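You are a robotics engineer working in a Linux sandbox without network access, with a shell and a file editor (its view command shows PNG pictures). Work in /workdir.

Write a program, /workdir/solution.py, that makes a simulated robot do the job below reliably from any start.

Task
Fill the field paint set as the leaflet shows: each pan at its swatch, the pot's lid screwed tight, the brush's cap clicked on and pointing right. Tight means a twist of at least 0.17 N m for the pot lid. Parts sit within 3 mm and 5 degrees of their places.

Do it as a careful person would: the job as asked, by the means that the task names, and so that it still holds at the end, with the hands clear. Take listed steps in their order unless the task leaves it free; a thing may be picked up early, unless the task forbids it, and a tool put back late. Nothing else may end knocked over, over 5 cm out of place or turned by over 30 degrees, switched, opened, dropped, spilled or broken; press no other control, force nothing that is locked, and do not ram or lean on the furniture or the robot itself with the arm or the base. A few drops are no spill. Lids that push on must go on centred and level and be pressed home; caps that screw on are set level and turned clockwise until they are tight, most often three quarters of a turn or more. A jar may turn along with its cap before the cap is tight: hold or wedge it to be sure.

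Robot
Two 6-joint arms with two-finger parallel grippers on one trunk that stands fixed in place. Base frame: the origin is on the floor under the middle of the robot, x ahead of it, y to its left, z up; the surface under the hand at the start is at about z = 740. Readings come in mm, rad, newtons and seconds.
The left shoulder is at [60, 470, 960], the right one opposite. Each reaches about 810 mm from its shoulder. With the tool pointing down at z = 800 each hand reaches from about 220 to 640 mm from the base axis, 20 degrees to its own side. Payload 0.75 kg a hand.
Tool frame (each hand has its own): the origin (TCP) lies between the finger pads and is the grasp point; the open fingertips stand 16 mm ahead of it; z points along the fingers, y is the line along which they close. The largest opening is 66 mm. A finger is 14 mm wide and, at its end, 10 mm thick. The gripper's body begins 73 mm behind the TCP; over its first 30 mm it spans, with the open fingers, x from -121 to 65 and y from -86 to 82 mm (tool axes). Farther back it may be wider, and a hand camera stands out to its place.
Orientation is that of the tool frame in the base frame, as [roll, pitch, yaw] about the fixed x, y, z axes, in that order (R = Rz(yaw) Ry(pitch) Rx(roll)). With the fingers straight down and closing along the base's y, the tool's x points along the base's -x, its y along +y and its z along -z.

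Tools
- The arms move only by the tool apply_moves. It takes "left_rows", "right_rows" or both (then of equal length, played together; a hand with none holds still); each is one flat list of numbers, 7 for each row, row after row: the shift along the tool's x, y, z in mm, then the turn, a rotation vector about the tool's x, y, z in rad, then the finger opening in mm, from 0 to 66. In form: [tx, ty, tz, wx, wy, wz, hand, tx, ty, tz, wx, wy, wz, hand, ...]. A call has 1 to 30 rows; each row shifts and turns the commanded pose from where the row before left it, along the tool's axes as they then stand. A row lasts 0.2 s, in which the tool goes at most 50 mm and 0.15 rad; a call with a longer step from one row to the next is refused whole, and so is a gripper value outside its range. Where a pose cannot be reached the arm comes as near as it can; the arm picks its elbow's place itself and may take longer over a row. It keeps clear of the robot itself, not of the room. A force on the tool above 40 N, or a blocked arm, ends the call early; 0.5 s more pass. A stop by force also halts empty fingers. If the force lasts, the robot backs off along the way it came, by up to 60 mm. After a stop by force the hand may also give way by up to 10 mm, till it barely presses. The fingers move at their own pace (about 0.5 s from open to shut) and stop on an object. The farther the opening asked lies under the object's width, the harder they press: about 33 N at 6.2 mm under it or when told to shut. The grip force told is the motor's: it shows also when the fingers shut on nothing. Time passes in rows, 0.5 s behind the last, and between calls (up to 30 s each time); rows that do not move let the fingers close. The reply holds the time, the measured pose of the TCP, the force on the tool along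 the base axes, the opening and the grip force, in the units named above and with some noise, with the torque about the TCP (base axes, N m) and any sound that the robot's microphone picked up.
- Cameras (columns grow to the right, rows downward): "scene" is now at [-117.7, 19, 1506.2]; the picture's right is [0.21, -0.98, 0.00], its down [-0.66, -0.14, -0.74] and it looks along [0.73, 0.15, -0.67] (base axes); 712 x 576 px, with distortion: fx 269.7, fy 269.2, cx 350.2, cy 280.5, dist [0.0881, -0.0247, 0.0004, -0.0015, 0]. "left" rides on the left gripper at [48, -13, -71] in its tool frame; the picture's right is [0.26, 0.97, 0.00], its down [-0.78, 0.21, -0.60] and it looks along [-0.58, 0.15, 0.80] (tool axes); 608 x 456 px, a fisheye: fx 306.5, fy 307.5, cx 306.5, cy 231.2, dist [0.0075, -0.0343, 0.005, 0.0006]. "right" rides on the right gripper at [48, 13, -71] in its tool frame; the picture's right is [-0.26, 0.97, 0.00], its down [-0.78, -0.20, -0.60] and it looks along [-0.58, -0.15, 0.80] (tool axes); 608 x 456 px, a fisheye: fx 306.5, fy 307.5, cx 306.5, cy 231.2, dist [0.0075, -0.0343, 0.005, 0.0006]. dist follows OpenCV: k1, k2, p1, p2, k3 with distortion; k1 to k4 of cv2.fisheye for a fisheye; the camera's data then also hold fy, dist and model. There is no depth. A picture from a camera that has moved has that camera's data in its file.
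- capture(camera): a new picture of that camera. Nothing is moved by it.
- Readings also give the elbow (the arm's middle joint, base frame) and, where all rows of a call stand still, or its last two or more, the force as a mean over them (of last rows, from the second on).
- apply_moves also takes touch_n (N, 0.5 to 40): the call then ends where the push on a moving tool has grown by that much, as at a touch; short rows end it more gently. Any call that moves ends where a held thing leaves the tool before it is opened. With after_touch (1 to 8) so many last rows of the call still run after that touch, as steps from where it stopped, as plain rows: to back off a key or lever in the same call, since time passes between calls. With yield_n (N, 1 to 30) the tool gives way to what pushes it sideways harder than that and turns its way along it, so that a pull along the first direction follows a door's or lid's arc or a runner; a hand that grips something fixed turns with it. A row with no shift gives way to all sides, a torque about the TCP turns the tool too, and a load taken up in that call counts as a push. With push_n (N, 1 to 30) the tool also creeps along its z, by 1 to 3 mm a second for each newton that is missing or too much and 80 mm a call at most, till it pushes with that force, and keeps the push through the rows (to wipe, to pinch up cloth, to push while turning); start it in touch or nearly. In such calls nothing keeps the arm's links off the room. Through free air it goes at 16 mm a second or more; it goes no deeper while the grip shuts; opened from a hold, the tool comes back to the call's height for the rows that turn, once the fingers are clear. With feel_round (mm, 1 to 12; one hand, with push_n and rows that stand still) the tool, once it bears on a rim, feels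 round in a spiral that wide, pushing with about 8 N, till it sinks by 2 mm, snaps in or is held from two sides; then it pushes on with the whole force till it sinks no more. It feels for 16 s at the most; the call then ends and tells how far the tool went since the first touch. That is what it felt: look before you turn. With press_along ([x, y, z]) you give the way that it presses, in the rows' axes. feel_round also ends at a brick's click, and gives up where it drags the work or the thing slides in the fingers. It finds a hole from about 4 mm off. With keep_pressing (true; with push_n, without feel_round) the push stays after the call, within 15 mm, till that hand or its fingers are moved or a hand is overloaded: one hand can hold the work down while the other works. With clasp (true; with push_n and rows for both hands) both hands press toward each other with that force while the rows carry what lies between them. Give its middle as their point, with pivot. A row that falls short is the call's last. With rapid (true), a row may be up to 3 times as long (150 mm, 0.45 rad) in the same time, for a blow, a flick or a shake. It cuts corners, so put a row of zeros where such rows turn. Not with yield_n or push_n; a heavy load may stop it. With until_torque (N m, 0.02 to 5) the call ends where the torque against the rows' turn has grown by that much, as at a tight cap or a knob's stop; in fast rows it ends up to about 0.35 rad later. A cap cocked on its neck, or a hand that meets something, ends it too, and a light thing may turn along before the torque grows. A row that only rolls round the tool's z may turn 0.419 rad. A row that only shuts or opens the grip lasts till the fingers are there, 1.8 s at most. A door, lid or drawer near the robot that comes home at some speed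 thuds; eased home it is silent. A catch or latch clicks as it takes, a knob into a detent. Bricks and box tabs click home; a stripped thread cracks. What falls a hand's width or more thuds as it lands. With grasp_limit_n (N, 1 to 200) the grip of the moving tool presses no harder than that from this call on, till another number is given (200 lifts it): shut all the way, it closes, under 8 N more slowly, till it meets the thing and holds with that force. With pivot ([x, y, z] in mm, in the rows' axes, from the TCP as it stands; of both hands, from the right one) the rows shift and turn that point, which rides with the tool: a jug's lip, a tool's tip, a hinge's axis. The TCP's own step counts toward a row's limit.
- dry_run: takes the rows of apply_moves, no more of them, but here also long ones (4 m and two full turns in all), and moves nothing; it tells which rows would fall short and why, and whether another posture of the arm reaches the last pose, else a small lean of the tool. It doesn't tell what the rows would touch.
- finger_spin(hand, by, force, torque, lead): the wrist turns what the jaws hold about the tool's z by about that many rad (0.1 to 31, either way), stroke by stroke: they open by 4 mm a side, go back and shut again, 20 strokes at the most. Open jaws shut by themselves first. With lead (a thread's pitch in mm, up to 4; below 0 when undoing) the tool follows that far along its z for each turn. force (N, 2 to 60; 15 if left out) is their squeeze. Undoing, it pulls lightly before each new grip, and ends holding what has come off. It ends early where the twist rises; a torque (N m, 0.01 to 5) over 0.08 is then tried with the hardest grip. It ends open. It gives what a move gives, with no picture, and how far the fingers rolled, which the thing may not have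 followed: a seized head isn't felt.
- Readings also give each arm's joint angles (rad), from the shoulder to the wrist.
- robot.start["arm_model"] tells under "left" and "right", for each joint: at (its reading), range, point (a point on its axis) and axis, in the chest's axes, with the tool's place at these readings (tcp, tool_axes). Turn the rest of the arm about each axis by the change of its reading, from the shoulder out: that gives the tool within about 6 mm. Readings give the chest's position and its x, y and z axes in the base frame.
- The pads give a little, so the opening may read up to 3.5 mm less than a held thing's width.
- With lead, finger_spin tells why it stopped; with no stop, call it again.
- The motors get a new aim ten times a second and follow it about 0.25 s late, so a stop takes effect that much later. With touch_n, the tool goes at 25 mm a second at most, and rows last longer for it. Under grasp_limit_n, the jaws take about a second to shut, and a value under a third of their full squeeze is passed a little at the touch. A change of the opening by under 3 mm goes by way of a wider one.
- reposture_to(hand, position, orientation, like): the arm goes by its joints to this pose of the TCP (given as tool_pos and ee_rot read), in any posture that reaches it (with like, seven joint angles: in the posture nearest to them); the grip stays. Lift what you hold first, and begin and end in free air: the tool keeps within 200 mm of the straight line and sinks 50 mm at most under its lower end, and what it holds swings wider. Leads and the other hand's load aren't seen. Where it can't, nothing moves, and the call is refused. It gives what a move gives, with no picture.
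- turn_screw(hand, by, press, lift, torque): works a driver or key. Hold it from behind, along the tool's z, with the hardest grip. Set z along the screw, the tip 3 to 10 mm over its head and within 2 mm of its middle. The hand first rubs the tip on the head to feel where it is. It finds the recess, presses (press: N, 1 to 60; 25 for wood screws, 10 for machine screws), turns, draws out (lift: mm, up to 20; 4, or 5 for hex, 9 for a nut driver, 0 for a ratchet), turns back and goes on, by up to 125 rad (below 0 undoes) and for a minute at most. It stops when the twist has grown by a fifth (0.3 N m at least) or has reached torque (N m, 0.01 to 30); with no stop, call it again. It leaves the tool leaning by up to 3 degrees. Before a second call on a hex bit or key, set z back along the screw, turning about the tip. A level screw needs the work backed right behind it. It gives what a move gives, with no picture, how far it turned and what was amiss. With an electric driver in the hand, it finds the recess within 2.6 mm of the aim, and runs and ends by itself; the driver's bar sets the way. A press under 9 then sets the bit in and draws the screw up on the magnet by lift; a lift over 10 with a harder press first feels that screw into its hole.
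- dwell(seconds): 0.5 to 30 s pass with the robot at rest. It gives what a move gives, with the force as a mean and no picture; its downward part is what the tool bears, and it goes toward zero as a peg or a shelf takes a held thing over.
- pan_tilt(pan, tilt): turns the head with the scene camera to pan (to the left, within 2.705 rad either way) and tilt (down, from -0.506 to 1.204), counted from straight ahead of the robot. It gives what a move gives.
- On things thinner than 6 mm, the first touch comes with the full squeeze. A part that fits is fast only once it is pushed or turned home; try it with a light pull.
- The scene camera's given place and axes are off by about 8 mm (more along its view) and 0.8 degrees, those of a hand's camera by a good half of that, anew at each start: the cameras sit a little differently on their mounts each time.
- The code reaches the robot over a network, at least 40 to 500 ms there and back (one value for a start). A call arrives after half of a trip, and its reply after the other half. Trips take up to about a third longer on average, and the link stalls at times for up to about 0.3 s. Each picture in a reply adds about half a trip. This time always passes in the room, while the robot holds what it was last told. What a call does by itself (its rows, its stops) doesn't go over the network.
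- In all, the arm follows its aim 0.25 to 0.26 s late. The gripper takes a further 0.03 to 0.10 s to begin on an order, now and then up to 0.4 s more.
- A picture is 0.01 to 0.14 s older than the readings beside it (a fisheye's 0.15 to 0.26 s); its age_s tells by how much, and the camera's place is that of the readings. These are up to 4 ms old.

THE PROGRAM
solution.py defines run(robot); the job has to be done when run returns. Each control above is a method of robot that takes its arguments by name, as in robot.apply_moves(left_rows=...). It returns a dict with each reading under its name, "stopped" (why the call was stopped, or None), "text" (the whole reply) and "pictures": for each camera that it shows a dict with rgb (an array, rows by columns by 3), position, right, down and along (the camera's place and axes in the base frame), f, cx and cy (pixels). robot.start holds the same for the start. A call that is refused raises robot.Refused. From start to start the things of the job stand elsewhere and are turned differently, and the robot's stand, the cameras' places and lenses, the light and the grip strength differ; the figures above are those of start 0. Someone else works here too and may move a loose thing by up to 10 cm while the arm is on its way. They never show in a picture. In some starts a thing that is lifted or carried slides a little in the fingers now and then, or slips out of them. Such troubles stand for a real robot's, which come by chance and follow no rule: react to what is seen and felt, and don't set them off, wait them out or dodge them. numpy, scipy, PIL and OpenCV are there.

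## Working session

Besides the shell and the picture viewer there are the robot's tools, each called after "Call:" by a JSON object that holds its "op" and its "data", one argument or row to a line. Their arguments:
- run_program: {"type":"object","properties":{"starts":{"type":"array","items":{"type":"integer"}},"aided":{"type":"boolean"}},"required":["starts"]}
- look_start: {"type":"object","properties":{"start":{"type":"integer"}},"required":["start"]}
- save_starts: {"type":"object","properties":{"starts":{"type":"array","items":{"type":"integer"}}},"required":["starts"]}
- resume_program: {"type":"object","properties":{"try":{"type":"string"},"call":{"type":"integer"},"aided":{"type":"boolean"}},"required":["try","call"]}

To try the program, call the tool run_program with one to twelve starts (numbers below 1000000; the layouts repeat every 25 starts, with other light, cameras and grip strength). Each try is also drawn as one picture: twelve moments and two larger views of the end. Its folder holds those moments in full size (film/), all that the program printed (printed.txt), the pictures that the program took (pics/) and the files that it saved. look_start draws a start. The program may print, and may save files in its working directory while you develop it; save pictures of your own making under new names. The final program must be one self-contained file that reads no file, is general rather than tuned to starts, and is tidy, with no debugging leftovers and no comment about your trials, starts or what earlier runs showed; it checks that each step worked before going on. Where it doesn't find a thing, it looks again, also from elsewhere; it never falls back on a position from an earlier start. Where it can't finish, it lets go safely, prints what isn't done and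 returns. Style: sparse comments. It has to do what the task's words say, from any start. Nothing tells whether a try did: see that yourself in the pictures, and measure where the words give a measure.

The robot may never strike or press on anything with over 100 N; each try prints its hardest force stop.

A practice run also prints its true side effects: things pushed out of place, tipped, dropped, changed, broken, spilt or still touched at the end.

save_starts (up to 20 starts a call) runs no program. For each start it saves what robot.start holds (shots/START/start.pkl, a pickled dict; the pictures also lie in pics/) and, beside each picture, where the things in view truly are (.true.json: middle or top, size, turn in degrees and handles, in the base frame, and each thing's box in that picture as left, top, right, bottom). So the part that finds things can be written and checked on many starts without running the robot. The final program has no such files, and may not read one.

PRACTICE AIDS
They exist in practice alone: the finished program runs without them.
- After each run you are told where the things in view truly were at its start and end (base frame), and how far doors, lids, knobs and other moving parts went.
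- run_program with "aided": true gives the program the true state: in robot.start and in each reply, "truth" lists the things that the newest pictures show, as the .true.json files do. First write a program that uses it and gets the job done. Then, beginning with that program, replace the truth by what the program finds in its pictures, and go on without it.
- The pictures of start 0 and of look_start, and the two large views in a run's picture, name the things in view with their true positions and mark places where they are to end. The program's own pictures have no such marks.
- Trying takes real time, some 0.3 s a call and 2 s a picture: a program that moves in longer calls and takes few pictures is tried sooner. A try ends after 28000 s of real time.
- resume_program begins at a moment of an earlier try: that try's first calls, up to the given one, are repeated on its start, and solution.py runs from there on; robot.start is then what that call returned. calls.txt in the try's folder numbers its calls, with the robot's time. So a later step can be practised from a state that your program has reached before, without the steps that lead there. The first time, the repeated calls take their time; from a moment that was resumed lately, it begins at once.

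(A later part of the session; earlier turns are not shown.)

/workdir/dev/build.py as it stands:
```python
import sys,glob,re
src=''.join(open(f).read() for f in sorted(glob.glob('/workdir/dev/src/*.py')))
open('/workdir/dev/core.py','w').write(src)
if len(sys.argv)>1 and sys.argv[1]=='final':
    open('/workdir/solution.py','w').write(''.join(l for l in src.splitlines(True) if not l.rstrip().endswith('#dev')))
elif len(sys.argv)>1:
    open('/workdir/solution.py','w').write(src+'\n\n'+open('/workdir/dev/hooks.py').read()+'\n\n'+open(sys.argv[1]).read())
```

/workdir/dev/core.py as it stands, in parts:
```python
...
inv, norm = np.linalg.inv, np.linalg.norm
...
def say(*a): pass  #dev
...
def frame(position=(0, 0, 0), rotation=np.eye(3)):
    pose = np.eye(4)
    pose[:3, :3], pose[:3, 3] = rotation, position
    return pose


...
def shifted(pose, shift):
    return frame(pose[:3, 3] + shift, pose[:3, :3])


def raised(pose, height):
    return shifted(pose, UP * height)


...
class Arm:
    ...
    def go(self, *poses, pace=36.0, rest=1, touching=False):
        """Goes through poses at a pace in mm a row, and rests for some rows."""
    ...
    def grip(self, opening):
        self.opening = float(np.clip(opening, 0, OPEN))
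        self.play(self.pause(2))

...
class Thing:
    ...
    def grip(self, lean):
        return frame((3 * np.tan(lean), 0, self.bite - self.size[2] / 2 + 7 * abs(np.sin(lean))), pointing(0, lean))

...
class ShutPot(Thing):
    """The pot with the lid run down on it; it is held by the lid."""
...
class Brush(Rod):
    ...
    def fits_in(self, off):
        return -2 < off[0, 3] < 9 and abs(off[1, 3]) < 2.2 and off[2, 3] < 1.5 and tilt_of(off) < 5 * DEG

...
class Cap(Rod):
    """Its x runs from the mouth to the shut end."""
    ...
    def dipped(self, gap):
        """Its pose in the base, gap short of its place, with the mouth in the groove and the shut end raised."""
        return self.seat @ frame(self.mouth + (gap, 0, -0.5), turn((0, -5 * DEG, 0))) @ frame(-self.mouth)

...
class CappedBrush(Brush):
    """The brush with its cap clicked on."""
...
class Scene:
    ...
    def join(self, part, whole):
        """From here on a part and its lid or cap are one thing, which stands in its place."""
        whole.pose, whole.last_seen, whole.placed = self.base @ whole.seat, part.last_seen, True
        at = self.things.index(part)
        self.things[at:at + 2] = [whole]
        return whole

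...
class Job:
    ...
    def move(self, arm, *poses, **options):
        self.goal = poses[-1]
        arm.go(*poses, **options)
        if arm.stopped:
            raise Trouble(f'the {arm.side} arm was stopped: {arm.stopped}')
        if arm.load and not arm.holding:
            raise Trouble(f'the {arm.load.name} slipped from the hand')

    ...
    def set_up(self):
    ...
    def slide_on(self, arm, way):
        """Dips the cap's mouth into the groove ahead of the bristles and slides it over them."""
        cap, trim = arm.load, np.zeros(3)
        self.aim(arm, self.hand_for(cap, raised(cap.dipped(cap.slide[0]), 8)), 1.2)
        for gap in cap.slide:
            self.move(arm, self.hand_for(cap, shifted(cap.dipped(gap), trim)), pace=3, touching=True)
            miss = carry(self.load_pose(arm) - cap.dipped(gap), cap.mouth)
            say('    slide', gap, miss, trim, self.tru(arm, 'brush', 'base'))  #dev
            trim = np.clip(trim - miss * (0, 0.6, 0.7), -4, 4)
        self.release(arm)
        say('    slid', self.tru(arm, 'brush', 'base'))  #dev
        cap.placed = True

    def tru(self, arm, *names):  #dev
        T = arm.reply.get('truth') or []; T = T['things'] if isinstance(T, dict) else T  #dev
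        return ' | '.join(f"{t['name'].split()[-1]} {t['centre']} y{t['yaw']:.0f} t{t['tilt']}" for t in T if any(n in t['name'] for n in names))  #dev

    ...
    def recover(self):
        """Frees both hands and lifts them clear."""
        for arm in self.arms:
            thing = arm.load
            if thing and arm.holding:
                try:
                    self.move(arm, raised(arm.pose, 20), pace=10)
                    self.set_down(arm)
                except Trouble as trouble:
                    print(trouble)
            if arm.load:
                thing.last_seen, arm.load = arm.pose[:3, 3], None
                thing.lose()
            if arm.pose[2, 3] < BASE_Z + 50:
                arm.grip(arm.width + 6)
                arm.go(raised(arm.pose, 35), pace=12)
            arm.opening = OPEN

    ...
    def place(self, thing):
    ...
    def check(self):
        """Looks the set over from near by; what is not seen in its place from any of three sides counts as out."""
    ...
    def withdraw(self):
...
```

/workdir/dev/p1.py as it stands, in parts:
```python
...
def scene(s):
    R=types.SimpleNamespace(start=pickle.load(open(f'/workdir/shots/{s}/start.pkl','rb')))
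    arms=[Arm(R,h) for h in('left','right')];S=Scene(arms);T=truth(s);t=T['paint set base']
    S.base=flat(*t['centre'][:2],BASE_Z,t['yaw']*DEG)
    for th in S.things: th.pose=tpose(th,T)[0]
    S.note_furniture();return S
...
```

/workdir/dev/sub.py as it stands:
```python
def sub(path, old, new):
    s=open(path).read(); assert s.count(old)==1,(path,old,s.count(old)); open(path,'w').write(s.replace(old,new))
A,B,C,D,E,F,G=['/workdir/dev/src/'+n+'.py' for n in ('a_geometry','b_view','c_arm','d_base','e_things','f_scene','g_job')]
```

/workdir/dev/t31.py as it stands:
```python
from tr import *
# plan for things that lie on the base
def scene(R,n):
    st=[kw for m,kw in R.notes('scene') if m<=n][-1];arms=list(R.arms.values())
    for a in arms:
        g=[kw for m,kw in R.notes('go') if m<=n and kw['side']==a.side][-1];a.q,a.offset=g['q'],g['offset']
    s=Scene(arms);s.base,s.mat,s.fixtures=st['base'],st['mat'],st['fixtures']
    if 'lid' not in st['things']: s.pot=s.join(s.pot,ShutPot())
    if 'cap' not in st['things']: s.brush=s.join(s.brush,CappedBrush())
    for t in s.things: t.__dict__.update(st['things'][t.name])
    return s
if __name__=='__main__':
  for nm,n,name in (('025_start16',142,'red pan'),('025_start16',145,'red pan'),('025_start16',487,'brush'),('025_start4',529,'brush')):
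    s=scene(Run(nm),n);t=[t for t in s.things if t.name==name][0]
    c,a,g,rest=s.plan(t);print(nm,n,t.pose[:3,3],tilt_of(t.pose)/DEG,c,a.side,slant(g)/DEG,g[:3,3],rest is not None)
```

```bash
cd /workdir/dev; cat src/c_arm.py; grep -h "slide" /workdir/runs/034_*/log.txt | cut -c1-90 | head -60
```

```text
# ---------------------------------------------------------------- arms

TIP = frame((0, 0, 16.5))
OPEN = 66.0
FINGER = [np.array([(-2.3, 0, 0), (7.7, 0, 0), (-2.3, 2, 0), (7.7, 2, 0),
                    (-16.3, 3, -40), (16.2, 3, -40), (-16.3, 18, -40), (16.2, 18, -40)]),
          np.array([(-15.3, 3, -38), (15.7, 3, -38), (-15.3, 24, -38), (16.7, 24, -38), (20.7, 30, -46),
                    (-27.3, 6, -85), (24.7, 6, -85), (-27.3, 45, -85), (24.7, 45, -85)])]
SIGHT = np.array([-np.sin(18 * DEG), 0, np.cos(18 * DEG)])
JOINTS = [0, 1, 3, 4, 5, 6]
WRIST_TURN = 2.8


def fingers(width):
    """The fingers as convex solids in the hand's frame."""
    return [(part + (0, width / 2, 0)) * (1, side, 1) for side in (1, -1) for part in FINGER]


def finger_edges(width):
    y, edges = width / 2 + 0.14, []
    outline = np.array([(13.95, y + 14.07, -30), (7.62, y + 1.89, 0), (7.62, y, 0),
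                        (-2.22, y, 0), (-16.14, y + 3.72, -40)])
    for side in (1, -1):
        for i in (0, 2, 3):
            edges.append(line(*(outline[i:i + 2] * (1, side, 1)), BRIGHTER * side, step=2.0, trim=1.2))
    return np.vstack(edges)


class Chain:
    """An arm's kinematics, for many postures at once."""

    def __init__(self, model, chest):
        self.rest = np.array(model['at'])[JOINTS]
        low, high = np.array(model['range'])[JOINTS].T
        self.lowest = np.maximum(low + 0.04, (-4, -4, 0.12, -1.7, 0.3, -4))
        self.highest = np.minimum(high - 0.04, (4, 4, 4, 1.7, 4, 4))
        self.points = np.array(model['point'])[JOINTS] + chest
        self.axes = unit(np.array(model['axis'])[JOINTS])
        self.end = frame(np.array(model['tcp']) + chest, turn(rotvec(np.array(model['tool_axes']).T))) @ TIP
        self.shoulder, self.clockwise = self.points[1], np.sign(self.axes[5] @ self.end[:3, 2])
        self.wrist = carry(inv(self.end), self.points[4])
        self.reach = norm(self.points[2] - self.points[1]) + norm(self.points[4] - self.points[2])

    def forward(self, q):
        q = np.atleast_2d(q)
        pose = np.tile(np.eye(4), (len(q), 1, 1))
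        axes, points = [], []
        for i, (axis, point) in enumerate(zip(self.axes, self.points)):
            axes.append(pose[:, :3, :3] @ axis)
            points.append(pose[:, :3, :3] @ point + pose[:, :3, 3])
            cross, angle = np.cross(np.eye(3), axis), (q[:, i] - self.rest[i])[:, None, None]
            step = np.tile(np.eye(4), (len(q), 1, 1))
            step[:, :3, :3] += np.sin(angle) * cross + (1 - np.cos(angle)) * (cross @ cross)
            step[:, :3, 3] = point - step[:, :3, :3] @ point
            pose = pose @ step
        pose = pose @ self.end
        axes, points = np.stack(axes, 1), np.stack(points, 1)
        jacobian = np.concatenate([np.cross(axes, pose[:, None, :3, 3] - points), axes], 2)
        return pose, jacobian.transpose(0, 2, 1)

    def pose(self, q):
        return self.forward(q)[0].reshape(np.shape(q)[:-1] + (4, 4))

    def solve(self, poses, seed):
        """Joint angles for the poses, and by how much each is missed."""
        goal = np.reshape(poses, (-1, 4, 4))
        q = np.broadcast_to(seed, (len(goal), 6)).copy()
        weight = np.array([1, 1, 1, 200, 200, 200.0])
        for _ in range(40):
            pose, jacobian = self.forward(q)
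            miss = np.c_[goal[:, :3, 3] - pose[:, :3, 3],
                         rotvec(goal[:, :3, :3] @ pose[:, :3, :3].transpose(0, 2, 1))] * weight
            if np.abs(miss).max() < 0.003:
                break
            slope = (jacobian * weight[:, None]).transpose(0, 2, 1)
            step = np.linalg.solve(slope @ slope.transpose(0, 2, 1) + 4 * np.eye(6), slope @ miss[..., None])[..., 0]
            q += step / np.maximum(1, np.abs(step).max(1, keepdims=True) / 0.3)
        return q.reshape(np.shape(poses)[:-2] + (6,)), np.abs(miss).max(1)

    def stretch(self, poses):
        wrist = poses[..., :3, :3] @ self.wrist + poses[..., :3, 3]
        return norm(wrist - self.shoulder, axis=-1)


class Arm:
    """Moves a hand to true poses, allowing for the joints' offsets and friction."""

    def __init__(self, robot, side):
        self.robot, self.side = robot, side
        self.chain = Chain(robot.start['arm_model'][side], np.array(robot.start['chest position']).round())
        self.offset = np.zeros(6)
        self.way = np.zeros(6)
        self.opening, self.load, self.sounds = OPEN, None, ''
        self.read(robot.start)
        self.outward = np.sign(self.chain.shoulder[1])
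        self.home = frame((300, 420 * self.outward, 930), pointing(0))
        self.command, self.doubt = self.chain.pose(self.q + self.lag(self.q, self.way)), 1.0
        self.stated_mount = self.mount = inv(self.chain.pose(self.q)) @ self.stated(robot.start['pictures'][side])

    @staticmethod
    def stated(picture):
        axes = np.array([picture['right'], picture['down'], picture['along']]).T
        return frame(picture['position'], turn(rotvec(axes)))

    def read(self, reply):
        def get(name):
            return np.array(reply[f'{self.side}_{name}'], float)
        tool = frame(get('tool_pos'), Rotation.from_euler('xyz', get('ee_rot')).as_matrix())
        self.q = self.chain.solve(tool @ TIP, get('joint angles')[JOINTS])[0]
        self.width = float(get('gripper_width'))
        self.force = np.array(reply.get(f'{self.side}_mean force', get('ft_force')), float)
        self.moment = get('moment')
        self.stopped = reply['stopped']
        self.sounds += str(reply.get('heard', ''))
        self.reply = reply  #dev

    @property
    def pose(self):
        return self.chain.pose(self.q + self.offset)

    @property
    def holding(self):
        return self.width > self.opening + 2

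    def lag(self, q, way):
        """How far each joint's command leads the joint while it moves the given way."""
        pose, jacobian = (value[0] for value in self.chain.forward(q))
        load = -(jacobian[2, 1] - 130 * np.cross(jacobian[3:, 1], pose[:3, 2])[2]) / 500
        sag = np.array([0, 2.4 - 29.1 * load, -4.5, 0, -1.3, 0])
        return (sag + np.array([2.2, 10 + 10.4 * load, 6, 2.5, 4, 3.3]) * way) * 1e-3

    def postures(self, poses):
        """True joint angles for the poses, with NaN where one is out of comfortable reach."""
        poses = np.reshape(poses, (-1, 4, 4))
        q = np.full((len(poses), 6), np.nan)
        near = self.chain.stretch(poses) < self.chain.reach - 7
        if near.any():
            q[near], miss = self.chain.solve(poses[near], self.chain.rest)
            q[:, 5] = wrap(q[:, 5])
            read = q[near] - self.offset
            fine = (miss < 0.1) & ((read > self.chain.lowest) & (read < self.chain.highest)).all(1)
            q[np.flatnonzero(near)[~fine]] = np.nan
        return q

    def reaches(self, *poses):
        return not np.isnan(self.postures(np.array(poses))).any()

    def raises_shoulder(self, pose):
        q = self.q + self.offset
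        return self.chain.solve(pose, q)[0][1] < q[1]

    def detour(self, poses):
        """A small cost for the way from here to each pose."""
        pose = self.pose
        way = norm(poses[:, :3, 3] - pose[:3, 3], axis=1) + 150 * norm(rotvec(inv(pose) @ poses), axis=1)
        return 2.5 * way / (way + 30) + way / 1000

    def path(self, q, goal, pace):
        """Joint angles from q to a pose: the wrist goes straight and the fingertips rise evenly."""
        start = self.chain.pose(q)
        end = self.chain.solve(goal, q)[0] if alike(start, goal, 45, 0.2) else self.postures(goal)[0]
        if np.isnan(end).any():
            raise Trouble(f'the {self.side} hand cannot reach {goal[:3, 3].round()}')
        rows = max(norm(goal[:3, 3] - start[:3, 3]) / pace, norm(rotvec(inv(start) @ goal)) / 0.14,
                   abs(end - q)[5] / 0.16)
        ramp = min(3, int(2 * rows))
        speeds = np.r_[np.linspace(0, 1, ramp // 2 + 2)[1:-1], np.ones(max(1, int(rows))),
                       np.linspace(1, 0, ramp + 2)[1:-1] ** 1.5]
        share = (np.cumsum(speeds) / speeds.sum())[:, None]
        seeds = q + share * (end - q)
        poses = self.chain.pose(seeds)
        wrists = [carry(pose, self.chain.wrist) for pose in (start, goal)]
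        poses[:, :3, 3] = wrists[0] + share * (wrists[1] - wrists[0]) - poses[:, :3, :3] @ self.chain.wrist
        poses[:, 2, 3] = start[2, 3] + share[:, 0] * (goal[2, 3] - start[2, 3])
        return self.chain.solve(poses, seeds)[0]

    def rows_to(self, command):
        step = inv(self.command @ inv(TIP)) @ command @ inv(TIP)
        count = int(max(norm(step[:3, 3]) / 49, norm(rotvec(step)) / 0.148)) + 1
        spin = rotvec(step) / count
        self.command = command
        return [[*(turn(-i * spin) @ step[:3, 3] / count), *spin, self.opening] for i in range(count)]

    def go(self, *poses, pace=36.0, rest=1, touching=False):
        """Goes through poses at a pace in mm a row, and rests for some rows."""
        postures, rows = [self.q + self.offset], []
        first = self.q  #dev
        for pose in poses:
            postures += list(self.path(postures[-1], pose, pace))
        for before, q in zip(postures, postures[1:]):
            self.way = np.clip(self.way + (q - before) / 1e-3, -1, 1)
            rows += self.rows_to(self.chain.pose(q - self.offset + self.lag(q, self.way)))
        self.play(rows + self.pause(rest))
        self.note('go', aim=postures[-1] - self.offset, first=first, n=len(rows), touching=touching)  #dev
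        if not (touching or self.stopped):
            self.learn_miss(self.chain.pose(postures[-1] - self.offset))

    def grip(self, opening):
        self.opening = float(np.clip(opening, 0, OPEN))
        self.play(self.pause(2))

    def pause(self, rows):
        return [[0.0] * 6 + [self.opening]] * rows

    def learn_miss(self, aim):
        """Takes part of a free move's miss as an error in the believed command."""
        pose = self.chain.pose(self.q)
        self.command = frame(self.command[:3, 3] + self.doubt * (pose[:3, 3] - aim[:3, 3]),
                             turn(self.doubt * rotvec(pose @ inv(aim))) @ self.command[:3, :3])
        self.doubt = max(0.35, self.doubt / 1.7)

    def play(self, rows, **options):
        for i in range(0, len(rows), 30):
            try:
                self.read(self.robot.apply_moves(**{f'{self.side}_rows': np.ravel(rows[i:i + 30]).tolist()}, **options))
            except self.robot.Refused as refusal:
                self.stopped = f'refused: {refusal}'
            if self.stopped or 'push_n' in options:
                self.command, self.way, self.doubt = self.chain.pose(self.q), np.zeros(6), 1.0
            if self.stopped:
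                break

    def roll(self, angle, step, rest=1, **options):
        """Turns the hand about the fingers' axis, clockwise as seen from behind it."""
        count = int(abs(angle) / step) + 1
        self.command = self.command @ flat(0, 0, 0, angle)
        self.play([[0, 0, 0, 0, 0, angle / count, self.opening]] * count + self.pause(rest), **options)

    def wound_back(self, pose):
        """The pose, rolled about the fingers' axis as far anticlockwise as the wrist allows."""
        q = self.chain.solve(pose, self.chain.rest)[0]
        q[5] = self.offset[5] - WRIST_TURN * self.chain.clockwise
        return self.chain.pose(q)

    def room_to_roll(self, poses):
        return WRIST_TURN - self.chain.clockwise * (self.postures(poses) - self.offset)[:, 5]

    def facing(self, point, distance, rotation):
        return frame(point - rotation @ (self.mount[:3, 3] * (1, 0, 1) + distance * SIGHT), rotation)

    def viewpoint(self, point, distance, swing=0.0, lean=0.0, roll=0.0):
        """A pose in reach, as near to the one asked as may be, that has the point in clear view; or None."""
        out = point - self.chain.shoulder
        heading = np.arctan2(out[1], out[0])
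        for more, share in product(np.arange(0, 56, 4) * DEG, (1, 0.6, 0.3)):
            pose = self.facing(point, distance, pointing(heading + swing * share, lean + more, roll))
            if self.chain.stretch(pose) < self.chain.reach - 20 and self.reaches(pose):
                return pose
        return None

    def look(self):
        for _ in range(3):
            picture = self.robot.capture(camera=self.side)['pictures'][self.side]
            if norm((self.chain.pose(self.q) @ self.stated_mount)[:3, 3] - picture['position']) < 5:
                break
            self.read(self.robot.dwell(seconds=0.5))
        return self.view(picture, self.q, self.width)

    def view(self, picture, q, width):
        hand = self.chain.pose(q + self.offset)
        view = View(picture, hand @ self.mount)
        view.arm, view.picture, view.q, view.width, view.hand = self, picture, q, width, hand
        view.free = view.without([carry(hand, part) for part in fingers(width)], 3)
        return view

    def find_fingers(self, views):
        """Finds where the camera sits from the open fingers' outline, which all these views share."""
        view = View(views[0].picture, self.stated_mount)
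        view.image = np.minimum(np.max([v.image for v in views], 0), 170)
        edges = finger_edges(views[0].width)
        moves = grid_of(x=np.arange(-12, 12.1, 1), y=np.arange(-12, 12.1, 1), z=np.arange(-14, 14.1, 2))
        start = frame(moves[sweep(view, edges, np.eye(4), moves, blur=2.5, cap=30).argmax(), :3])
        fit = Fit(view, lambda eye: edges, np.eye(4), (5, 5, 7, 0.004, 0.004, 0.004), (9, 6, 4, 2, 2),
                  start=start, faint=10)
        say('fingers', float(fit.share))  #dev
        if fit.share > 0.6:
            self.mount = inv(fit.pose) @ self.stated_mount
        return fit.share > 0.6
 86  230s     slide 56 [0.67 0.7  0.37] [0. 0. 0.] base [349.0, -88.0, 760.0] y94 t0 | bru
 87  233s     slide 56 [-0.86 -0.01  1.07] [ 0.   -0.42 -0.26] base [349.0, -88.0, 760.0] 
 88  237s     slide 50 [1.26 0.96 0.19] [ 0.   -0.42 -1.01] base [349.0, -88.0, 760.0] y94
 89  241s     slide 42 [ 0.88 -0.06 -0.55] [ 0.   -0.99 -1.14] base [349.0, -88.0, 760.0] 
 90  243s     slide 34 [ 0.94 -0.4  -0.02] [ 0.   -0.96 -0.76] base [349.0, -88.0, 760.0] 
 91  246s     slide 26 [ 0.78  0.28 -0.6 ] [ 0.   -0.72 -0.74] base [349.0, -88.0, 760.0] 
 88  231s     slide 56 [ 1.41 -0.38  0.51] [0. 0. 0.] base [371.0, -7.0, 760.0] y-89 t0 | 
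 89  233s     slide 56 [-0.39  0.5   0.11] [ 0.    0.23 -0.36] base [371.0, -7.0, 760.0] y
 90  236s     slide 50 [ 0.51  0.23 -0.19] [ 0.   -0.07 -0.43] base [371.0, -7.0, 760.0] y
 91  239s     slide 42 [ 1.24  0.29 -0.31] [ 0.   -0.21 -0.29] base [371.0, -7.0, 760.0] y
 92  243s     slide 34 [ 1.73  0.22 -0.2 ] [ 0.   -0.38 -0.08] base [371.0, -7.0, 760.0] y
 93  248s     slide 26 [2.89 0.53 0.08] [ 0.   -0.51  0.06] base [371.0, -5.0, 760.0] y-89
 88  228s     slide 56 [-0.21 -0.23 -0.65] [0. 0. 0.] base [340.0, -60.0, 760.0] y-90 t0 |
 89  230s     slide 56 [-0.22  0.04 -0.3 ] [0.   0.14 0.46] base [340.0, -60.0, 760.0] y-9
 90  233s     slide 50 [ 1.71 -0.31 -1.01] [0.   0.12 0.67] base [340.0, -60.0, 760.0] y-9
 91  235s     slide 42 [ 1.39 -1.49 -0.53] [0.   0.3  1.38] base [340.0, -60.0, 760.0] y-9
 92  238s     slide 34 [ 1.13 -0.22 -0.55] [0.   1.2  1.75] base [340.0, -60.0, 760.0] y-9
 93  242s     slide 26 [ 1.61 -0.26 -0.61] [0.   1.33 2.13] base [340.0, -60.0, 760.0] y-9
 81  241s     slide 56 [0.72 0.16 1.61] [0. 0. 0.] base [390.0, -10.0, 760.0] y-90 t0 | br
 82  244s     slide 56 [0.72 0.26 1.51] [ 0.   -0.09 -1.12] base [390.0, -10.0, 760.0] y-9
 83  248s     slide 50 [2.24 0.56 1.79] [ 0.   -0.25 -2.18] base [390.0, -10.0, 760.0] y-9
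 84  251s     slide 42 [2.72 0.83 1.73] [ 0.   -0.58 -3.43] base [390.0, -10.0, 760.0] y-9
 85  256s     slide 34 [3.71 0.31 1.51] [ 0.   -1.08 -4.  ] base [390.0, -10.0, 760.0] y-9
 86  261s     slide 26 [ 2.89 -0.37  1.02] [ 0.   -1.26 -4.  ] base [390.0, -10.0, 760.0] 
 78  221s     slide 56 [-0.21  0.01  7.63] [0. 0. 0.] base [341.0, 22.0, 760.0] y-89 t0 | 
 79  224s     slide 56 [-0.21  0.    8.13] [ 0. -0. -4.] base [341.0, 22.0, 760.0] y-89 t0
 80  227s     slide 50 [ 4.13  0.27 11.72] [ 0.   -0.01 -4.  ] base [341.0, 22.0, 760.0] y
 81  231s     slide 42 [ 2.61  1.69 11.63] [ 0.   -0.17 -4.  ] base [341.0, 22.0, 760.0] y
 82  235s     slide 34 [ 2.59  0.98 11.65] [ 0.   -1.18 -4.  ] base [341.0, 22.0, 760.0] y
 83  239s     slide 26 [ 4.3  -0.61 11.53] [ 0.   -1.77 -4.  ] base [341.0, 22.0, 760.0] y
115  313s     slide 56 [ 2.31 -0.16 -0.88] [0. 0. 0.] base [350.0, 14.0, 760.0] y-90 t0 | 
116  314s     slide 56 [-0.98  1.21  0.71] [0.   0.09 0.61] base [350.0, 14.0, 760.0] y-90
117  316s     slide 50 [ 0.85 -0.52 -0.22] [ 0.   -0.63  0.11] base [350.0, 14.0, 760.0] y
118  318s     slide 42 [ 1.12 -1.16  0.69] [ 0.   -0.32  0.27] base [350.0, 14.0, 760.0] y
119  320s     slide 34 [-0.29  0.78 -0.04] [ 0.    0.38 -0.22] base [350.0, 14.0, 760.0] y
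120  322s     slide 26 [-0.77 -0.14 -0.77] [ 0.   -0.09 -0.19] base [350.0, 14.0, 760.0] y
 83  246s     slide 56 [-0.33  0.01  8.59] [0. 0. 0.] base [342.0, 22.0, 760.0] y-89 t0 | 
 84  248s     slide 56 [-1.76 -0.72  8.51] [ 0. -0. -4.] base [342.0, 22.0, 760.0] y-89 t0
 85  252s     slide 50 [ 1.8   1.08 11.95] [ 0.    0.43 -4.  ] base [342.0, 22.0, 760.0] y
 86  255s     slide 42 [ 1.11  1.   11.48] [ 0.   -0.22 -4.  ] base [342.0, 22.0, 760.0] y
 87  258s     slide 34 [ 1.45  1.1  12.43] [ 0.   -0.81 -4.  ] base [342.0, 22.0, 760.0] y
 88  260s     slide 26 [ 1.78  0.26 12.23] [ 0.   -1.47 -4.  ] base [342.0, 22.0, 760.0] y
122  345s     slide 56 [0.58 0.22 0.3 ] [0. 0. 0.] base [341.0, 23.0, 760.0] y-89 t0 | bru
123  347s     slide 56 [0.54 0.11 0.15] [ 0.   -0.13 -0.21] base [341.0, 23.0, 760.0] y-89
124  350s     slide 50 [ 0.37 -0.3  -0.21] [ 0.   -0.19 -0.31] base [341.0, 23.0, 760.0] y
125  353s     slide 42 [-0.02 -0.31 -0.19] [ 0.   -0.02 -0.17] base [341.0, 23.0, 760.0] y
126  356s     slide 34 [0.07 0.25 0.12] [ 0.    0.17 -0.04] base [341.0, 23.0, 760.0] y-89
127  360s     slide 26 [ 1.04 -0.13 -0.04] [ 0.    0.02 -0.12] base [341.0, 23.0, 760.0] y
```

```bash
cd /workdir/dev; cat src/f_scene.py; sed -n 1,150p src/e_things.py
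```

```text
# ---------------------------------------------------------------- what stands where, and what is in reach

PLAY = 9.0
HOVER = 40.0
HOPELESS = 90.0
FINGER_POINTS = np.array([(x, side * y, -back) for back, side in product((0, 4, 9, 15, 22, 30, 40, 52, 66), (1, -1))
                          for x in (-max(7, 2.3 + 0.35 * back), 0, 7 + 0.22 * back)
                          for y in (0, max(10, 2 + 0.42 * back))])
FINGER_SIDES = np.array([(0, side / 2, 0) for _, side, _ in product(range(9), (1, -1), range(6))])
BODY_POINTS = np.vstack([grid_of(x=(-27, 25), y=np.linspace(-86, 86, 7), z=(-86, -120)),
                         grid_of(x=(45, 68), y=(-26, 0, 26), z=(-85, -105)),
                         grid_of(x=(-123, -92, -62), y=(-28, 28), z=(-109, -155))])[:, :3]


def hand_points(hands, openings):
    """Points all over the hand, for each of its poses and openings."""
    jaws = FINGER_POINTS + FINGER_SIDES * np.broadcast_to(openings, len(hands))[:, None, None]
    points = np.concatenate([jaws, np.broadcast_to(BODY_POINTS, (len(hands), *BODY_POINTS.shape))], 1)
    return points @ hands[:, :3, :3].transpose(0, 2, 1) + hands[:, None, :3, 3]


def gaps(points, box):
    """How far points lie outside a box or an upright cylinder."""
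    pose, size, is_round = box
    local = np.abs(carry(inv(pose), points))
    out = local - size / 2
    if is_round:
        out = np.stack([norm(local[..., :2], axis=-1) - size[0] / 2, out[..., 2]], -1)
    return norm(np.maximum(out, 0), axis=-1) + np.minimum(out.max(-1), 0)


class Scene:
    """What is known of the table, and the choice of grips and places that follows from it."""

    def __init__(self, arms):
        self.arms = arms
        self.pans = [Pan(colour) for colour in HUES]
        self.eraser, self.plate = Eraser(), Plate()
        self.pot, self.lid, self.brush, self.cap = Pot(), Lid(), Brush(), Cap()
        self.things = self.pans + [self.eraser, self.plate, self.pot, self.lid, self.brush, self.cap]
        self.base = self.mat = None
        self.fixtures, self.shunned = [], []

    def standing(self, *ignored):
        return [thing for thing in self.things
                if thing.pose is not None and thing.held is None and thing not in ignored]

    def boxes(self, *ignored):
        base = [] if self.base is None else [(raised(self.base, -9), BASE_SIZE, False)]
        return base + self.fixtures + [thing.box for thing in self.standing(*ignored)]

    def covered(self, thing, pose):
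        """Whether a pose for the eraser lies in the plate, whose wells look like it."""
        return thing is self.eraser and self.plate in self.standing() and gaps(pose[:3, 3], self.plate.box) < 4

    def join(self, part, whole):
        """From here on a part and its lid or cap are one thing, which stands in its place."""
        whole.pose, whole.last_seen, whole.placed = self.base @ whole.seat, part.last_seen, True
        at = self.things.index(part)
        self.things[at:at + 2] = [whole]
        return whole

    def move_base(self, pose):
        for thing in self.standing():
            if thing.placed:
                thing.pose = pose @ inv(self.base) @ thing.pose
        self.base = pose

    def note_furniture(self):
        """The mat lies at least under what stands level on it, the rests under the rods, the leaflet behind all."""
        level = [thing for thing in self.standing(self.plate, self.eraser)
                 if thing.box[0][2, 3] - thing.size[2] / 2 > MAT_Z - 4]
        points = np.vstack([carry(self.base, corners(BASE_SIZE))] + [carry(thing.pose, thing.solid) for thing in level])
        self.mat = cv2.convexHull(points[:, :2].astype(np.float32))
        foot = max([points[:, 0].max()]
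                   + [carry(thing.pose, thing.solid)[:, 0].max() - 15 for thing in self.standing()]) + 35
        leaflet = frame((foot, self.base[1, 3], TABLE_Z), turn((0, 12 * DEG, 0))) @ frame((50, 0, 160))
        self.fixtures.append((leaflet, np.array([100, 560, 320]), False))
        for rod, places in ((self.brush, (-26, 26)), (self.cap, (-21, 21))):
            if rod.pose is not None:
                self.fixtures += [(rod.pose @ frame((x, 0, -7)), np.array([6, 23, 14]), False) for x in places]

    def clearances(self, points, ignored=(), floor=MAT_Z):
        """For each set of points, its distance from each obstacle."""
        return np.stack([points[..., 2].min(-1) - floor]
                        + [gaps(points, box).min(-1) for box in self.boxes(*ignored)], -1)

    def effort(self, arm, hands, openings, ignored=(), floor=MAT_Z, margin=16):
        """A cost for each of these poses: it grows near the arm's limits, near things, and where a step has failed."""
        cost = np.full(len(hands), np.inf)
        above = frame(UP * HOVER) @ hands
        stretch = np.maximum(arm.chain.stretch(hands), arm.chain.stretch(above))
        near = np.flatnonzero(stretch < arm.chain.reach - margin)
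        if len(near):
            q = arm.postures(hands[near])
            q[np.isnan(arm.postures(above[near]))] = np.nan
            points = hand_points(hands[near], np.broadcast_to(openings, len(hands))[near])
            clear = self.clearances(points, ignored, floor)
            cost[near] = ((np.maximum(0, stretch[near] - arm.chain.reach + 45) / 15) ** 2 + (q[:, 5] / 2.2) ** 4
                          + (np.maximum(0, 0.7 - q[:, 4]) / 0.2) ** 2 + (slant(hands[near]) / 0.4) ** 2
                          + (10 * np.exp(-clear / 1.8) + 30 * np.maximum(0, -clear)).sum(-1))
        for pose in self.shunned:
            near = norm(hands[:, :2, 3] - pose[:2, 3], axis=1) < 30
            cost += 4 * near * (norm(rotvec(inv(pose) @ hands), axis=1) < 0.4)
        return np.nan_to_num(cost, nan=np.inf, posinf=np.inf)

    def grips(self, thing):
        """A thing's grips; on the base they are level, and so shallow that the fingertips stay above it."""
        grips = thing.grips()
        if not on_base(self.base, thing.pose):
            return grips
        hands = flat(*thing.pose[:3, 3], yaw_of(thing.pose)) @ grips
        hands[:, 2, 3] += np.clip(-gaps(hand_points(hands, thing.spans(grips) + PLAY), self.boxes()[0]).min(-1), 0, 3)
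        return inv(thing.pose) @ hands

    def taking(self, arm, thing, pose, grips):
        floor = min(MAT_Z, carry(pose, thing.solid)[:, 2].min()) - 2
        effort = self.effort(arm, pose @ grips, thing.spans(grips) + PLAY, [thing], floor)
        return effort + (thing.skew(grips) / 0.12) ** 2

    def seating(self, arm, thing, grips, from_here=False):
        """For each grip, the least cost of putting the thing in its place, and that place's turn and way."""
        choices = list(product(thing.turns, thing.ways(self)))
        stations = np.array([[self.base @ pose @ spin @ grips for pose in thing.stations(way)]
                             for spin, way in choices])
        openings = np.tile(thing.widths(grips) + thing.let_go, len(choices))
        costs = np.max([self.effort(arm, np.vstack(hands), openings, thing.meets(self), margin=9 if from_here else 20)
                        for hands in stations.swapaxes(0, 1)], 0)
        if from_here:
            costs += 2 * arm.detour(np.vstack([self.base @ thing.waiting(way) @ spin @ grips for spin, way in choices]))
        else:
            costs += 6 * thing.misses[arm.side]
        costs = costs.reshape(len(choices), -1) + thing.awkwardness(grips)
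        return costs.min(0), [choices[i] for i in costs.argmin(0)]

    def spare_places(self, thing):
        """Free spots on the mat."""
        low, high = self.mat.min((0, 1)), self.mat.max((0, 1))
        spots = grid_of(x=np.arange(low[0], high[0], 24), y=np.arange(low[1], high[1], 24),
                        z=[MAT_Z + thing.size[2] / 2])[:, :3]
        radius = norm(thing.solid[:, :2], axis=1).max()
        inside = np.array([cv2.pointPolygonTest(self.mat, spot[:2], True) for spot in spots]) > min(radius, 20) - 5
        free = self.clearances(spots[:, None], [thing], 0).min(-1) > min(radius, 48) + 7
        return spots[inside & free]

    def stopover(self, thing, first, grips, costs, second):
        """The best place for one arm to set a thing down and another to take it from: cost, first grip and place."""
        others = thing.grips()
        seat = self.seating(second, thing, others)[0]
        others, seat = others[np.argsort(seat)[:14]], np.sort(seat)[:14]
        spots = self.spare_places(thing)
        far = sum(np.maximum(0, norm((spots - arm.chain.shoulder)[:, :2], axis=1) - 500) ** 2
                  for arm in (first, second))
        best = np.inf, None, None
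        for spot in spots[np.argsort(far + norm(spots - self.base[:3, 3], axis=1))[:5]]:
            for yaw in np.arange(0, thing.period or 0.1, np.pi / 8):
                rest = flat(*spot, yaw)
                if self.clearances(carry(rest, thing.hull)[None], [thing], 0).min() < 6:
                    continue
                onward = (self.taking(second, thing, rest, others) + seat).min()
                if onward + costs.min() < best[0]:
                    turned = np.vstack(thing.turns[:, None] @ grips)
                    there = self.taking(first, thing, rest, turned).reshape(-1, len(grips))
                    cost = there.min(0) + costs
                    if cost.min() + onward < best[0]:
                        i = cost.argmin()
                        best = cost[i] + onward, grips[i], rest @ thing.turns[there[:, i].argmin()]
        return best

    def plan(self, thing):
        """The cost, arm and grip of taking a thing, and where to set it down first if one move will not do."""
        grips = self.grips(thing)
        take = {arm: self.taking(arm, thing, thing.pose, grips) + arm.detour(raised(thing.pose, HOVER) @ grips)
                for arm in self.arms}
        seat = {arm: self.seating(arm, thing, grips)[0] for arm in self.arms}
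        best = min(((costs.min(), arm, grips[costs.argmin()], None)
                    for arm in self.arms for costs in [take[arm] + seat[arm]]),
                   key=lambda option: option[0])
        for first, second in product(self.arms, repeat=2):
            bother = 7 + 2 * (first is not second)
            if take[first].min() + seat[second].min() + bother < min(best[0], HOPELESS):
                few = np.argsort(take[first])[:14]
                cost, grip, rest = self.stopover(thing, first, grips[few], take[first][few], second)
                if cost + bother < best[0]:
                    best = cost + bother, first, grip, rest
        return best


# ---------------------------------------------------------------- the loose things

PIXEL = 1.5
SKEWS = (-26 * DEG, -13 * DEG, 13 * DEG, 26 * DEG)
WAYS = np.array([(-1.0, 1), (-1, -1), (1, 1), (1, -1)])


def level_picture(view, z):
    """The picture as a plan at height z: its logarithm, where it is free, and each pixel's place."""
    spans = [np.arange(max(low, at - 240), min(high, at + 240), PIXEL) for (low, high), at in zip(FIELD, view.eye)]
    places = np.stack(np.meshgrid(*spans, [z]), -1)[:, :, 0]
    if min(places.shape[:2]) < 80:
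        return None
    pixels = view.project(places)
    free = view.covers(places) & (sample(view.free, pixels, cv2.INTER_NEAREST) > 0)
    return (np.log(sample(view.image, pixels) + 8), free, places) if free.sum() > 1000 else None


def ridges(plan):
    return np.minimum(cv2.morphologyEx(plan[..., 2], cv2.MORPH_TOPHAT, np.ones((5, 5))), 0.2)


def colours_at(view, pose, **spans):
    """Hue, saturation and value of the picture on a grid of a thing's points."""
    colours = sample(view.image, view.project(carry(pose, grid_of(**spans)[:, :3])))
    return cv2.cvtColor(colours[None] / 255, cv2.COLOR_RGB2HSV)[0].T


def oblongs(view, mask, size):
    """Level poses for the mask's blobs that are about as large as the top of a box."""
    for _, blob in blobs(mask & (view.free > 0), 25):
        border = max(cv2.findContours(blob.astype(np.uint8), cv2.RETR_EXTERNAL, cv2.CHAIN_APPROX_NONE)[0], key=len)
        points = view.on_level(border[:, 0], MAT_Z + size[2])[:, :2].astype(np.float32)
        centre, sides, angle = cv2.minAreaRect(points)
        shares = np.sort(sides) / size[:2]
        if 0.6 < shares.min() and shares.max() < 1.27 and cv2.contourArea(points) > 0.65 * np.prod(sides):
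            yield flat(*centre, MAT_Z + size[2] / 2, (angle + 90 * (sides[0] > sides[1])) * DEG)


class Thing:
    """A part of the set, with its looks, the ways to hold it and its place in the base.

    period is the turn about z that leaves it the same, or 0 if any does; bite is how far above
    its bottom the fingertips end; headings are those from which the jaws can take it.
    """
    period = likeness = np.pi
    faint, least, clarity, flat_top, bite, rise, let_go = 4.0, 0.72, 0.7, True, 8.5, 3.3, 6.0
    floors, tilts = (MAT_Z, TABLE_Z, BASE_Z - DEPTH, BASE_Z), [(0, 0)]
    headings, leans = np.arange(4) * np.pi / 2, np.array([-16, -8, 0, 8, 16, 24, 31, 38, 45]) * DEG
    skews, marks, fastening, give = (), (), None, 4.5
    leeway = 0.7, 0.7, 0.7, 0.015, 0.015, 0.03

    def __init__(self):
        self.pose = self.held = self.last_seen = self.trouble = None
        self.placed, self.fast, self.seen_from, self.share, self.turned = False, False, np.inf, 1.0, np.eye(4)
        self.misses = {'left': 0, 'right': 0}
        if self.name in HOLLOWS:
            self.seat = flat(*HOLLOWS[self.name][:2], self.size[2] / 2 - DEPTH)
            self.room = np.array(HOLLOWS[self.name][2:])

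    @property
    def done(self):
        return self.placed and (self.fast or not self.fastening)

    @property
    def solid(self):
        return corners(self.size)

    @cached_property
    def hull(self):
        """Points all over its bounding box."""
        spans = zip('xyz', self.solid.min(0), self.solid.max(0))
        return grid_of(**{axis: np.linspace(low, high, 2 + int((high - low) / 20)) for axis, low, high in spans})[:, :3]

    @property
    def box(self):
        low, high = self.solid.min(0), self.solid.max(0)
        return self.pose @ frame((low + high) / 2), high - low, not self.period

    @property
    def turns(self):
        return np.array([flat(0, 0, 0, yaw) for yaw in np.arange(0, 6.2, self.period or np.pi / 8)])

    def grips(self):
        """Hand poses in the thing's frame; those askew are for what lies far off."""
        angles = list(product(self.headings, self.leans))
        angles += [(heading + skew, lean)
                   for heading, skew, lean in product(self.headings, self.skews, self.leans[-3:])]
        return np.array([flat(0, 0, 0, heading) @ self.grip(lean) for heading, lean in angles])

    def grip(self, lean):
        return frame((3 * np.tan(lean), 0, self.bite - self.size[2] / 2 + 7 * abs(np.sin(lean))), pointing(0, lean))

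    def widths(self, grips):
        return np.where(np.abs(grips[..., 0, 1]) > 0.7, *self.size[:2])

    def spans(self, grips):
        return self.widths(grips) + 25 * self.skew(grips)

    def skew(self, grips):
        return np.abs(grips[..., :2, 1]).min(-1) * bool(self.skews)

    def squared(self, held):
        """Its pose in the hand once the jaws have centred it and turned it to face them."""
        if not self.period:
            held = held @ flat(0, 0, 0, np.arctan2(-held[1, 0], held[1, 1]))
        jaw = held[1, :3]
        face = np.sign(jaw) * (np.abs(jaw) == np.abs(jaw).max())
        return frame(held[:3, 3] * (1, 0, 1), held[:3, :3] @ turn(np.cross(face, jaw)))

    def update(self, fit, view):
        """Takes a new pose, turned as much like the old one as the thing's shape allows."""
        pose, self.share = fit.pose, fit.share
        if self.pose is not None:
            back = yaw_of(inv(pose) @ self.pose)
            pose = pose @ flat(0, 0, 0, back - wrap(back, self.likeness) if self.period else back)
        self.pose, self.last_seen, self.seen_from = pose, pose[:3, 3], norm(view.eye - pose[:3, 3])

    def lose(self):
        self.pose, self.held, self.placed, self.fast, self.seen_from = None, None, False, False, np.inf

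    def corner(self, way):
        return np.r_[(way if self.period else unit(way)) * self.size[:2] / 2, -self.size[2] / 2]

    def tipped(self, way, inset, depth):
        """Its pose in the base, tipped so that a bottom corner leads into the hollow, inset from the walls."""
        lead = self.corner(way)[:2] * 2 / self.size[:2]
        slope = lead * self.rise / self.size[:2]
        rotation = turn((-slope[1], slope[0], 0))
        place = np.r_[self.seat[:2, 3] + lead * (self.room / 2 - inset), -depth]
        return frame(place - rotation @ self.corner(way), rotation)

    def ways(self, scene):
        return WAYS

    def arrival(self, way):
        return self.tipped(way, 0.5, 3.5)

    def waiting(self, way):
        """Its pose in the base while the hand's camera looks for the base."""
        return raised(self.arrival(way), 24)

    def stations(self, way):
        return [self.arrival(way)]

    def outcomes(self):
        """The poses it may have come to rest in, counted from its place: in it, on top, or with one side on the rim."""
        yield np.eye(4)
```

```bash
cd /workdir/dev; export OMP_NUM_THREADS=1 OPENBLAS_NUM_THREADS=1
cat > ed3.py <<'EOF'
from sub import *
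sub(E, "return -2 < off[0, 3] < 9 and abs(off[1, 3]) < 2.2", "return -3.5 < off[0, 3] < 9 and abs(off[1, 3]) < 2.2")
sub(G, """            say('    slide', gap, miss, trim, self.tru(arm, 'brush', 'base'))  #dev
""", """            say('    slide', gap, miss, trim, self.tru(arm, 'brush', 'base'))  #dev
            if norm(miss[1:]) > 3.5:
                self.move(arm, shifted(arm.pose, self.scene.base[:3, :3] @ (cap.slide[0] - gap, 0, 1)), pace=4, rest=0)
                self.move(arm, raised(arm.pose, 15), pace=10)
                return
""")
sub(G, """                arm.grip(arm.width + 6)
                arm.go(raised(arm.pose, 35), pace=12)
""", """                if arm.width > 3:
                    arm.grip(arm.width + 6)
                arm.go(raised(arm.pose, 35), pace=12)
""")
EOF
python3 ed3.py; python3 build.py; timeout 500 python3 v2.py 028 034 2>&1 | cut -c1-170
```

```text
028_start100 true 2.8 90 [ 0.67 -0.03  0.08] [ 0.04 -0.87 -0.12] 0.92 True | cap 90 [27.52  0.86 -0.01] [-0.04 -0.23 -0.26] 0.96 True
028_start103 true 0.0 90 [-1.78 -0.27  0.08] [-0.03 -0.27  0.28] 0.95 True | cap 90 [27.04 -0.56 -0.03] [ 0.06  0.01 -0.25] 0.82 True
028_start104 true 0.4 90 [-1.32 -0.56  0.1 ] [-0.15  0.07 -0.03] 0.85 True | cap 90 [26.31  0.85 -0.01] [ 0.04  0.57 -0.48] 0.87 True
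028_start108 true -0.4 90 [-2.03 -0.65  0.03] [-0.03 -0.84 -0.08] 0.97 True | cap 90 [27.06  0.03  0.  ] [ 0.03  0.22 -1.53] 0.74 True
028_start113 true -1.0 90 [-1.31  0.03  0.07] [ 0.08 -0.86  0.77] 0.94 True | cap 90 [26.27 -0.65 -0.08] [ 0.02 -0.18 -1.1 ] 0.77 True
028_start116 true 2.5 90 [ 1.9  -0.59  0.13] [ 0.11 -1.76 -0.57] 0.92 True | cap 90 [26.48 -0.71 -0.08] [-0.09 -0.18 -0.42] 0.84 True
028_start118 true 4.2 90 [1.13 0.68 0.08] [-0.06 -1.16 -0.05] 0.94 True | cap 90 [29.44  0.75 -0.02] [ 0.01 -0.2  -0.06] 0.82 True
028_start119 true 0.1 90 [-1.68  0.44  0.06] [ 0.01 -0.53  0.1 ] 0.92 True | cap 90 [25.75 -0.36 -0.03] [ 0.06  0.5  -0.74] 0.73 True
028_start120 true 3.1 90 [0.66 0.37 0.15] [ 0.   -1.62 -0.41] 0.92 True | cap 90 [25.76  0.87 -0.03] [-0.13 -0.27 -0.34] 0.99 True
028_start121 true 5.3 90 [3.2  0.6  0.09] [-0.04 -1.18 -0.09] 0.92 True | cap 90 [26.07  0.28 -0.03] [ 0.04 -0.21 -1.07] 0.87 True
028_start122 true -0.7 90 [-1.45  0.4   0.06] [ 0.01 -0.73 -0.33] 0.95 True | cap 90 [27.55 -0.67 -0.07] [ 0.04 -0.41 -0.61] 0.78 True
028_start123 true 4.9 90 [1.94 0.03 0.13] [ 0.06 -1.44 -0.08] 0.94 True | cap 90 [26.47  0.55 -0.01] [-0.08  0.01 -0.13] 0.96 True
034_start104 true 3.6 90 [ 3.06 -0.61  0.2 ] [-0.09  0.84  0.13] 0.9 True | cap 90 [25.75 -0.7  -0.04] [ 0.19 -0.18 -0.26] 0.83 True
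034_start107 true 3.0 90 [ 1.03 -0.12  0.15] [ 0.13 -1.49 -0.46] 0.95 True | cap 90 [29.93 -0.53 -0.04] [-0.1   0.03 -2.07] 0.86 True
034_start108 true 3.5 90 [1.9  0.13 0.14] [-0.   -1.48  0.09] 0.93 True | cap 90 [27.04  0.46 -0.03] [-0.03 -0.13 -0.62] 0.86 True
034_start111 true 2.5 90 [ 0.74 -0.5   0.12] [-0.12 -1.26 -0.15] 0.96 True | cap 90 [29.13  0.58 -0.08] [ 0.03 -0.2   0.22] 0.71 True
034_start220 true 3.3 90 [ 1.33 -0.51  0.14] [-0.12 -1.85 -0.32] 0.96 True | cap 113 [37.94  0.52 -0.07] [ 0.2   0.66 -3.73] 0.42 True
034_start220 true 1.5 90 [0.74 0.44 0.09] [-0.2  -0.85 -0.32] 0.88 True | cap 90 [24.66  0.8  -0.03] [0.15 0.27 0.14] 0.82 True
034_start245 true 2.3 90 [ 1.41 -0.19  0.09] [-0.12 -0.69 -0.41] 0.98 True | cap 112 [4.26 0.22 0.02] [0.03 0.08 3.96] 0.21 True
034_start245 true 3.3 90 [0.9  0.44 0.13] [-0.04 -1.41 -0.32] 0.94 True | cap 90 [27.43  0.63 -0.27] [ 0.05 -1.82 -0.56] 0.86 True
552_right [-2.97  1.02  0.07] [-0.03  0.63 -0.59] 0.33 True | cap [0. 0. 0.] [ 0. -0. -0.] 0.0 True
628_right [-2.52 -0.12  0.02] [ 0.   -0.25 -0.61] 0.07 True | cap [-0.  0. -0.] [-0.  0. -0.] 0.0 True
583_right [-2.59 -0.11  0.02] [ 0.   -0.25 -0.5 ] 0.06 True | cap [0. 0. 0.] [ 0. -0. -0.] 0.0 True
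```

```bash
cd /workdir/dev; cat > x16.py <<'EOF'
_seek=Job.seek
def seek(self,thing,n=[0]):
    n[0]+=1
    if n[0]>6: raise RuntimeError('too many seeks')
    _seek(self,thing)
Job.seek=seek
_slide=Job.slide_on
def slide_on(self,arm,way,n=[0]):
    n[0]+=1
    cap=arm.load
    if n[0]==1:
        cap.dipped=lambda gap: raised(Cap.dipped(cap,gap),5)
    try: _slide(self,arm,way)
    finally: cap.__dict__.pop('dipped',None)
Job.slide_on=slide_on
@logged
def run(robot):
    job=Job(robot); s=job.scene
    job.set_up()
    job.place(s.pot)
    s.fixtures.append((s.base@ShutPot().seat@frame((0,0,1)),np.array([44.5,44.5,42]),True))
    if job.place(s.brush) and job.place(s.cap):
        s.brush=s.join(s.brush,CappedBrush()); job.check(); print('ok',s.brush.done)
    job.withdraw()
EOF
python3 build.py x16.py
```

```text
(no output)
```

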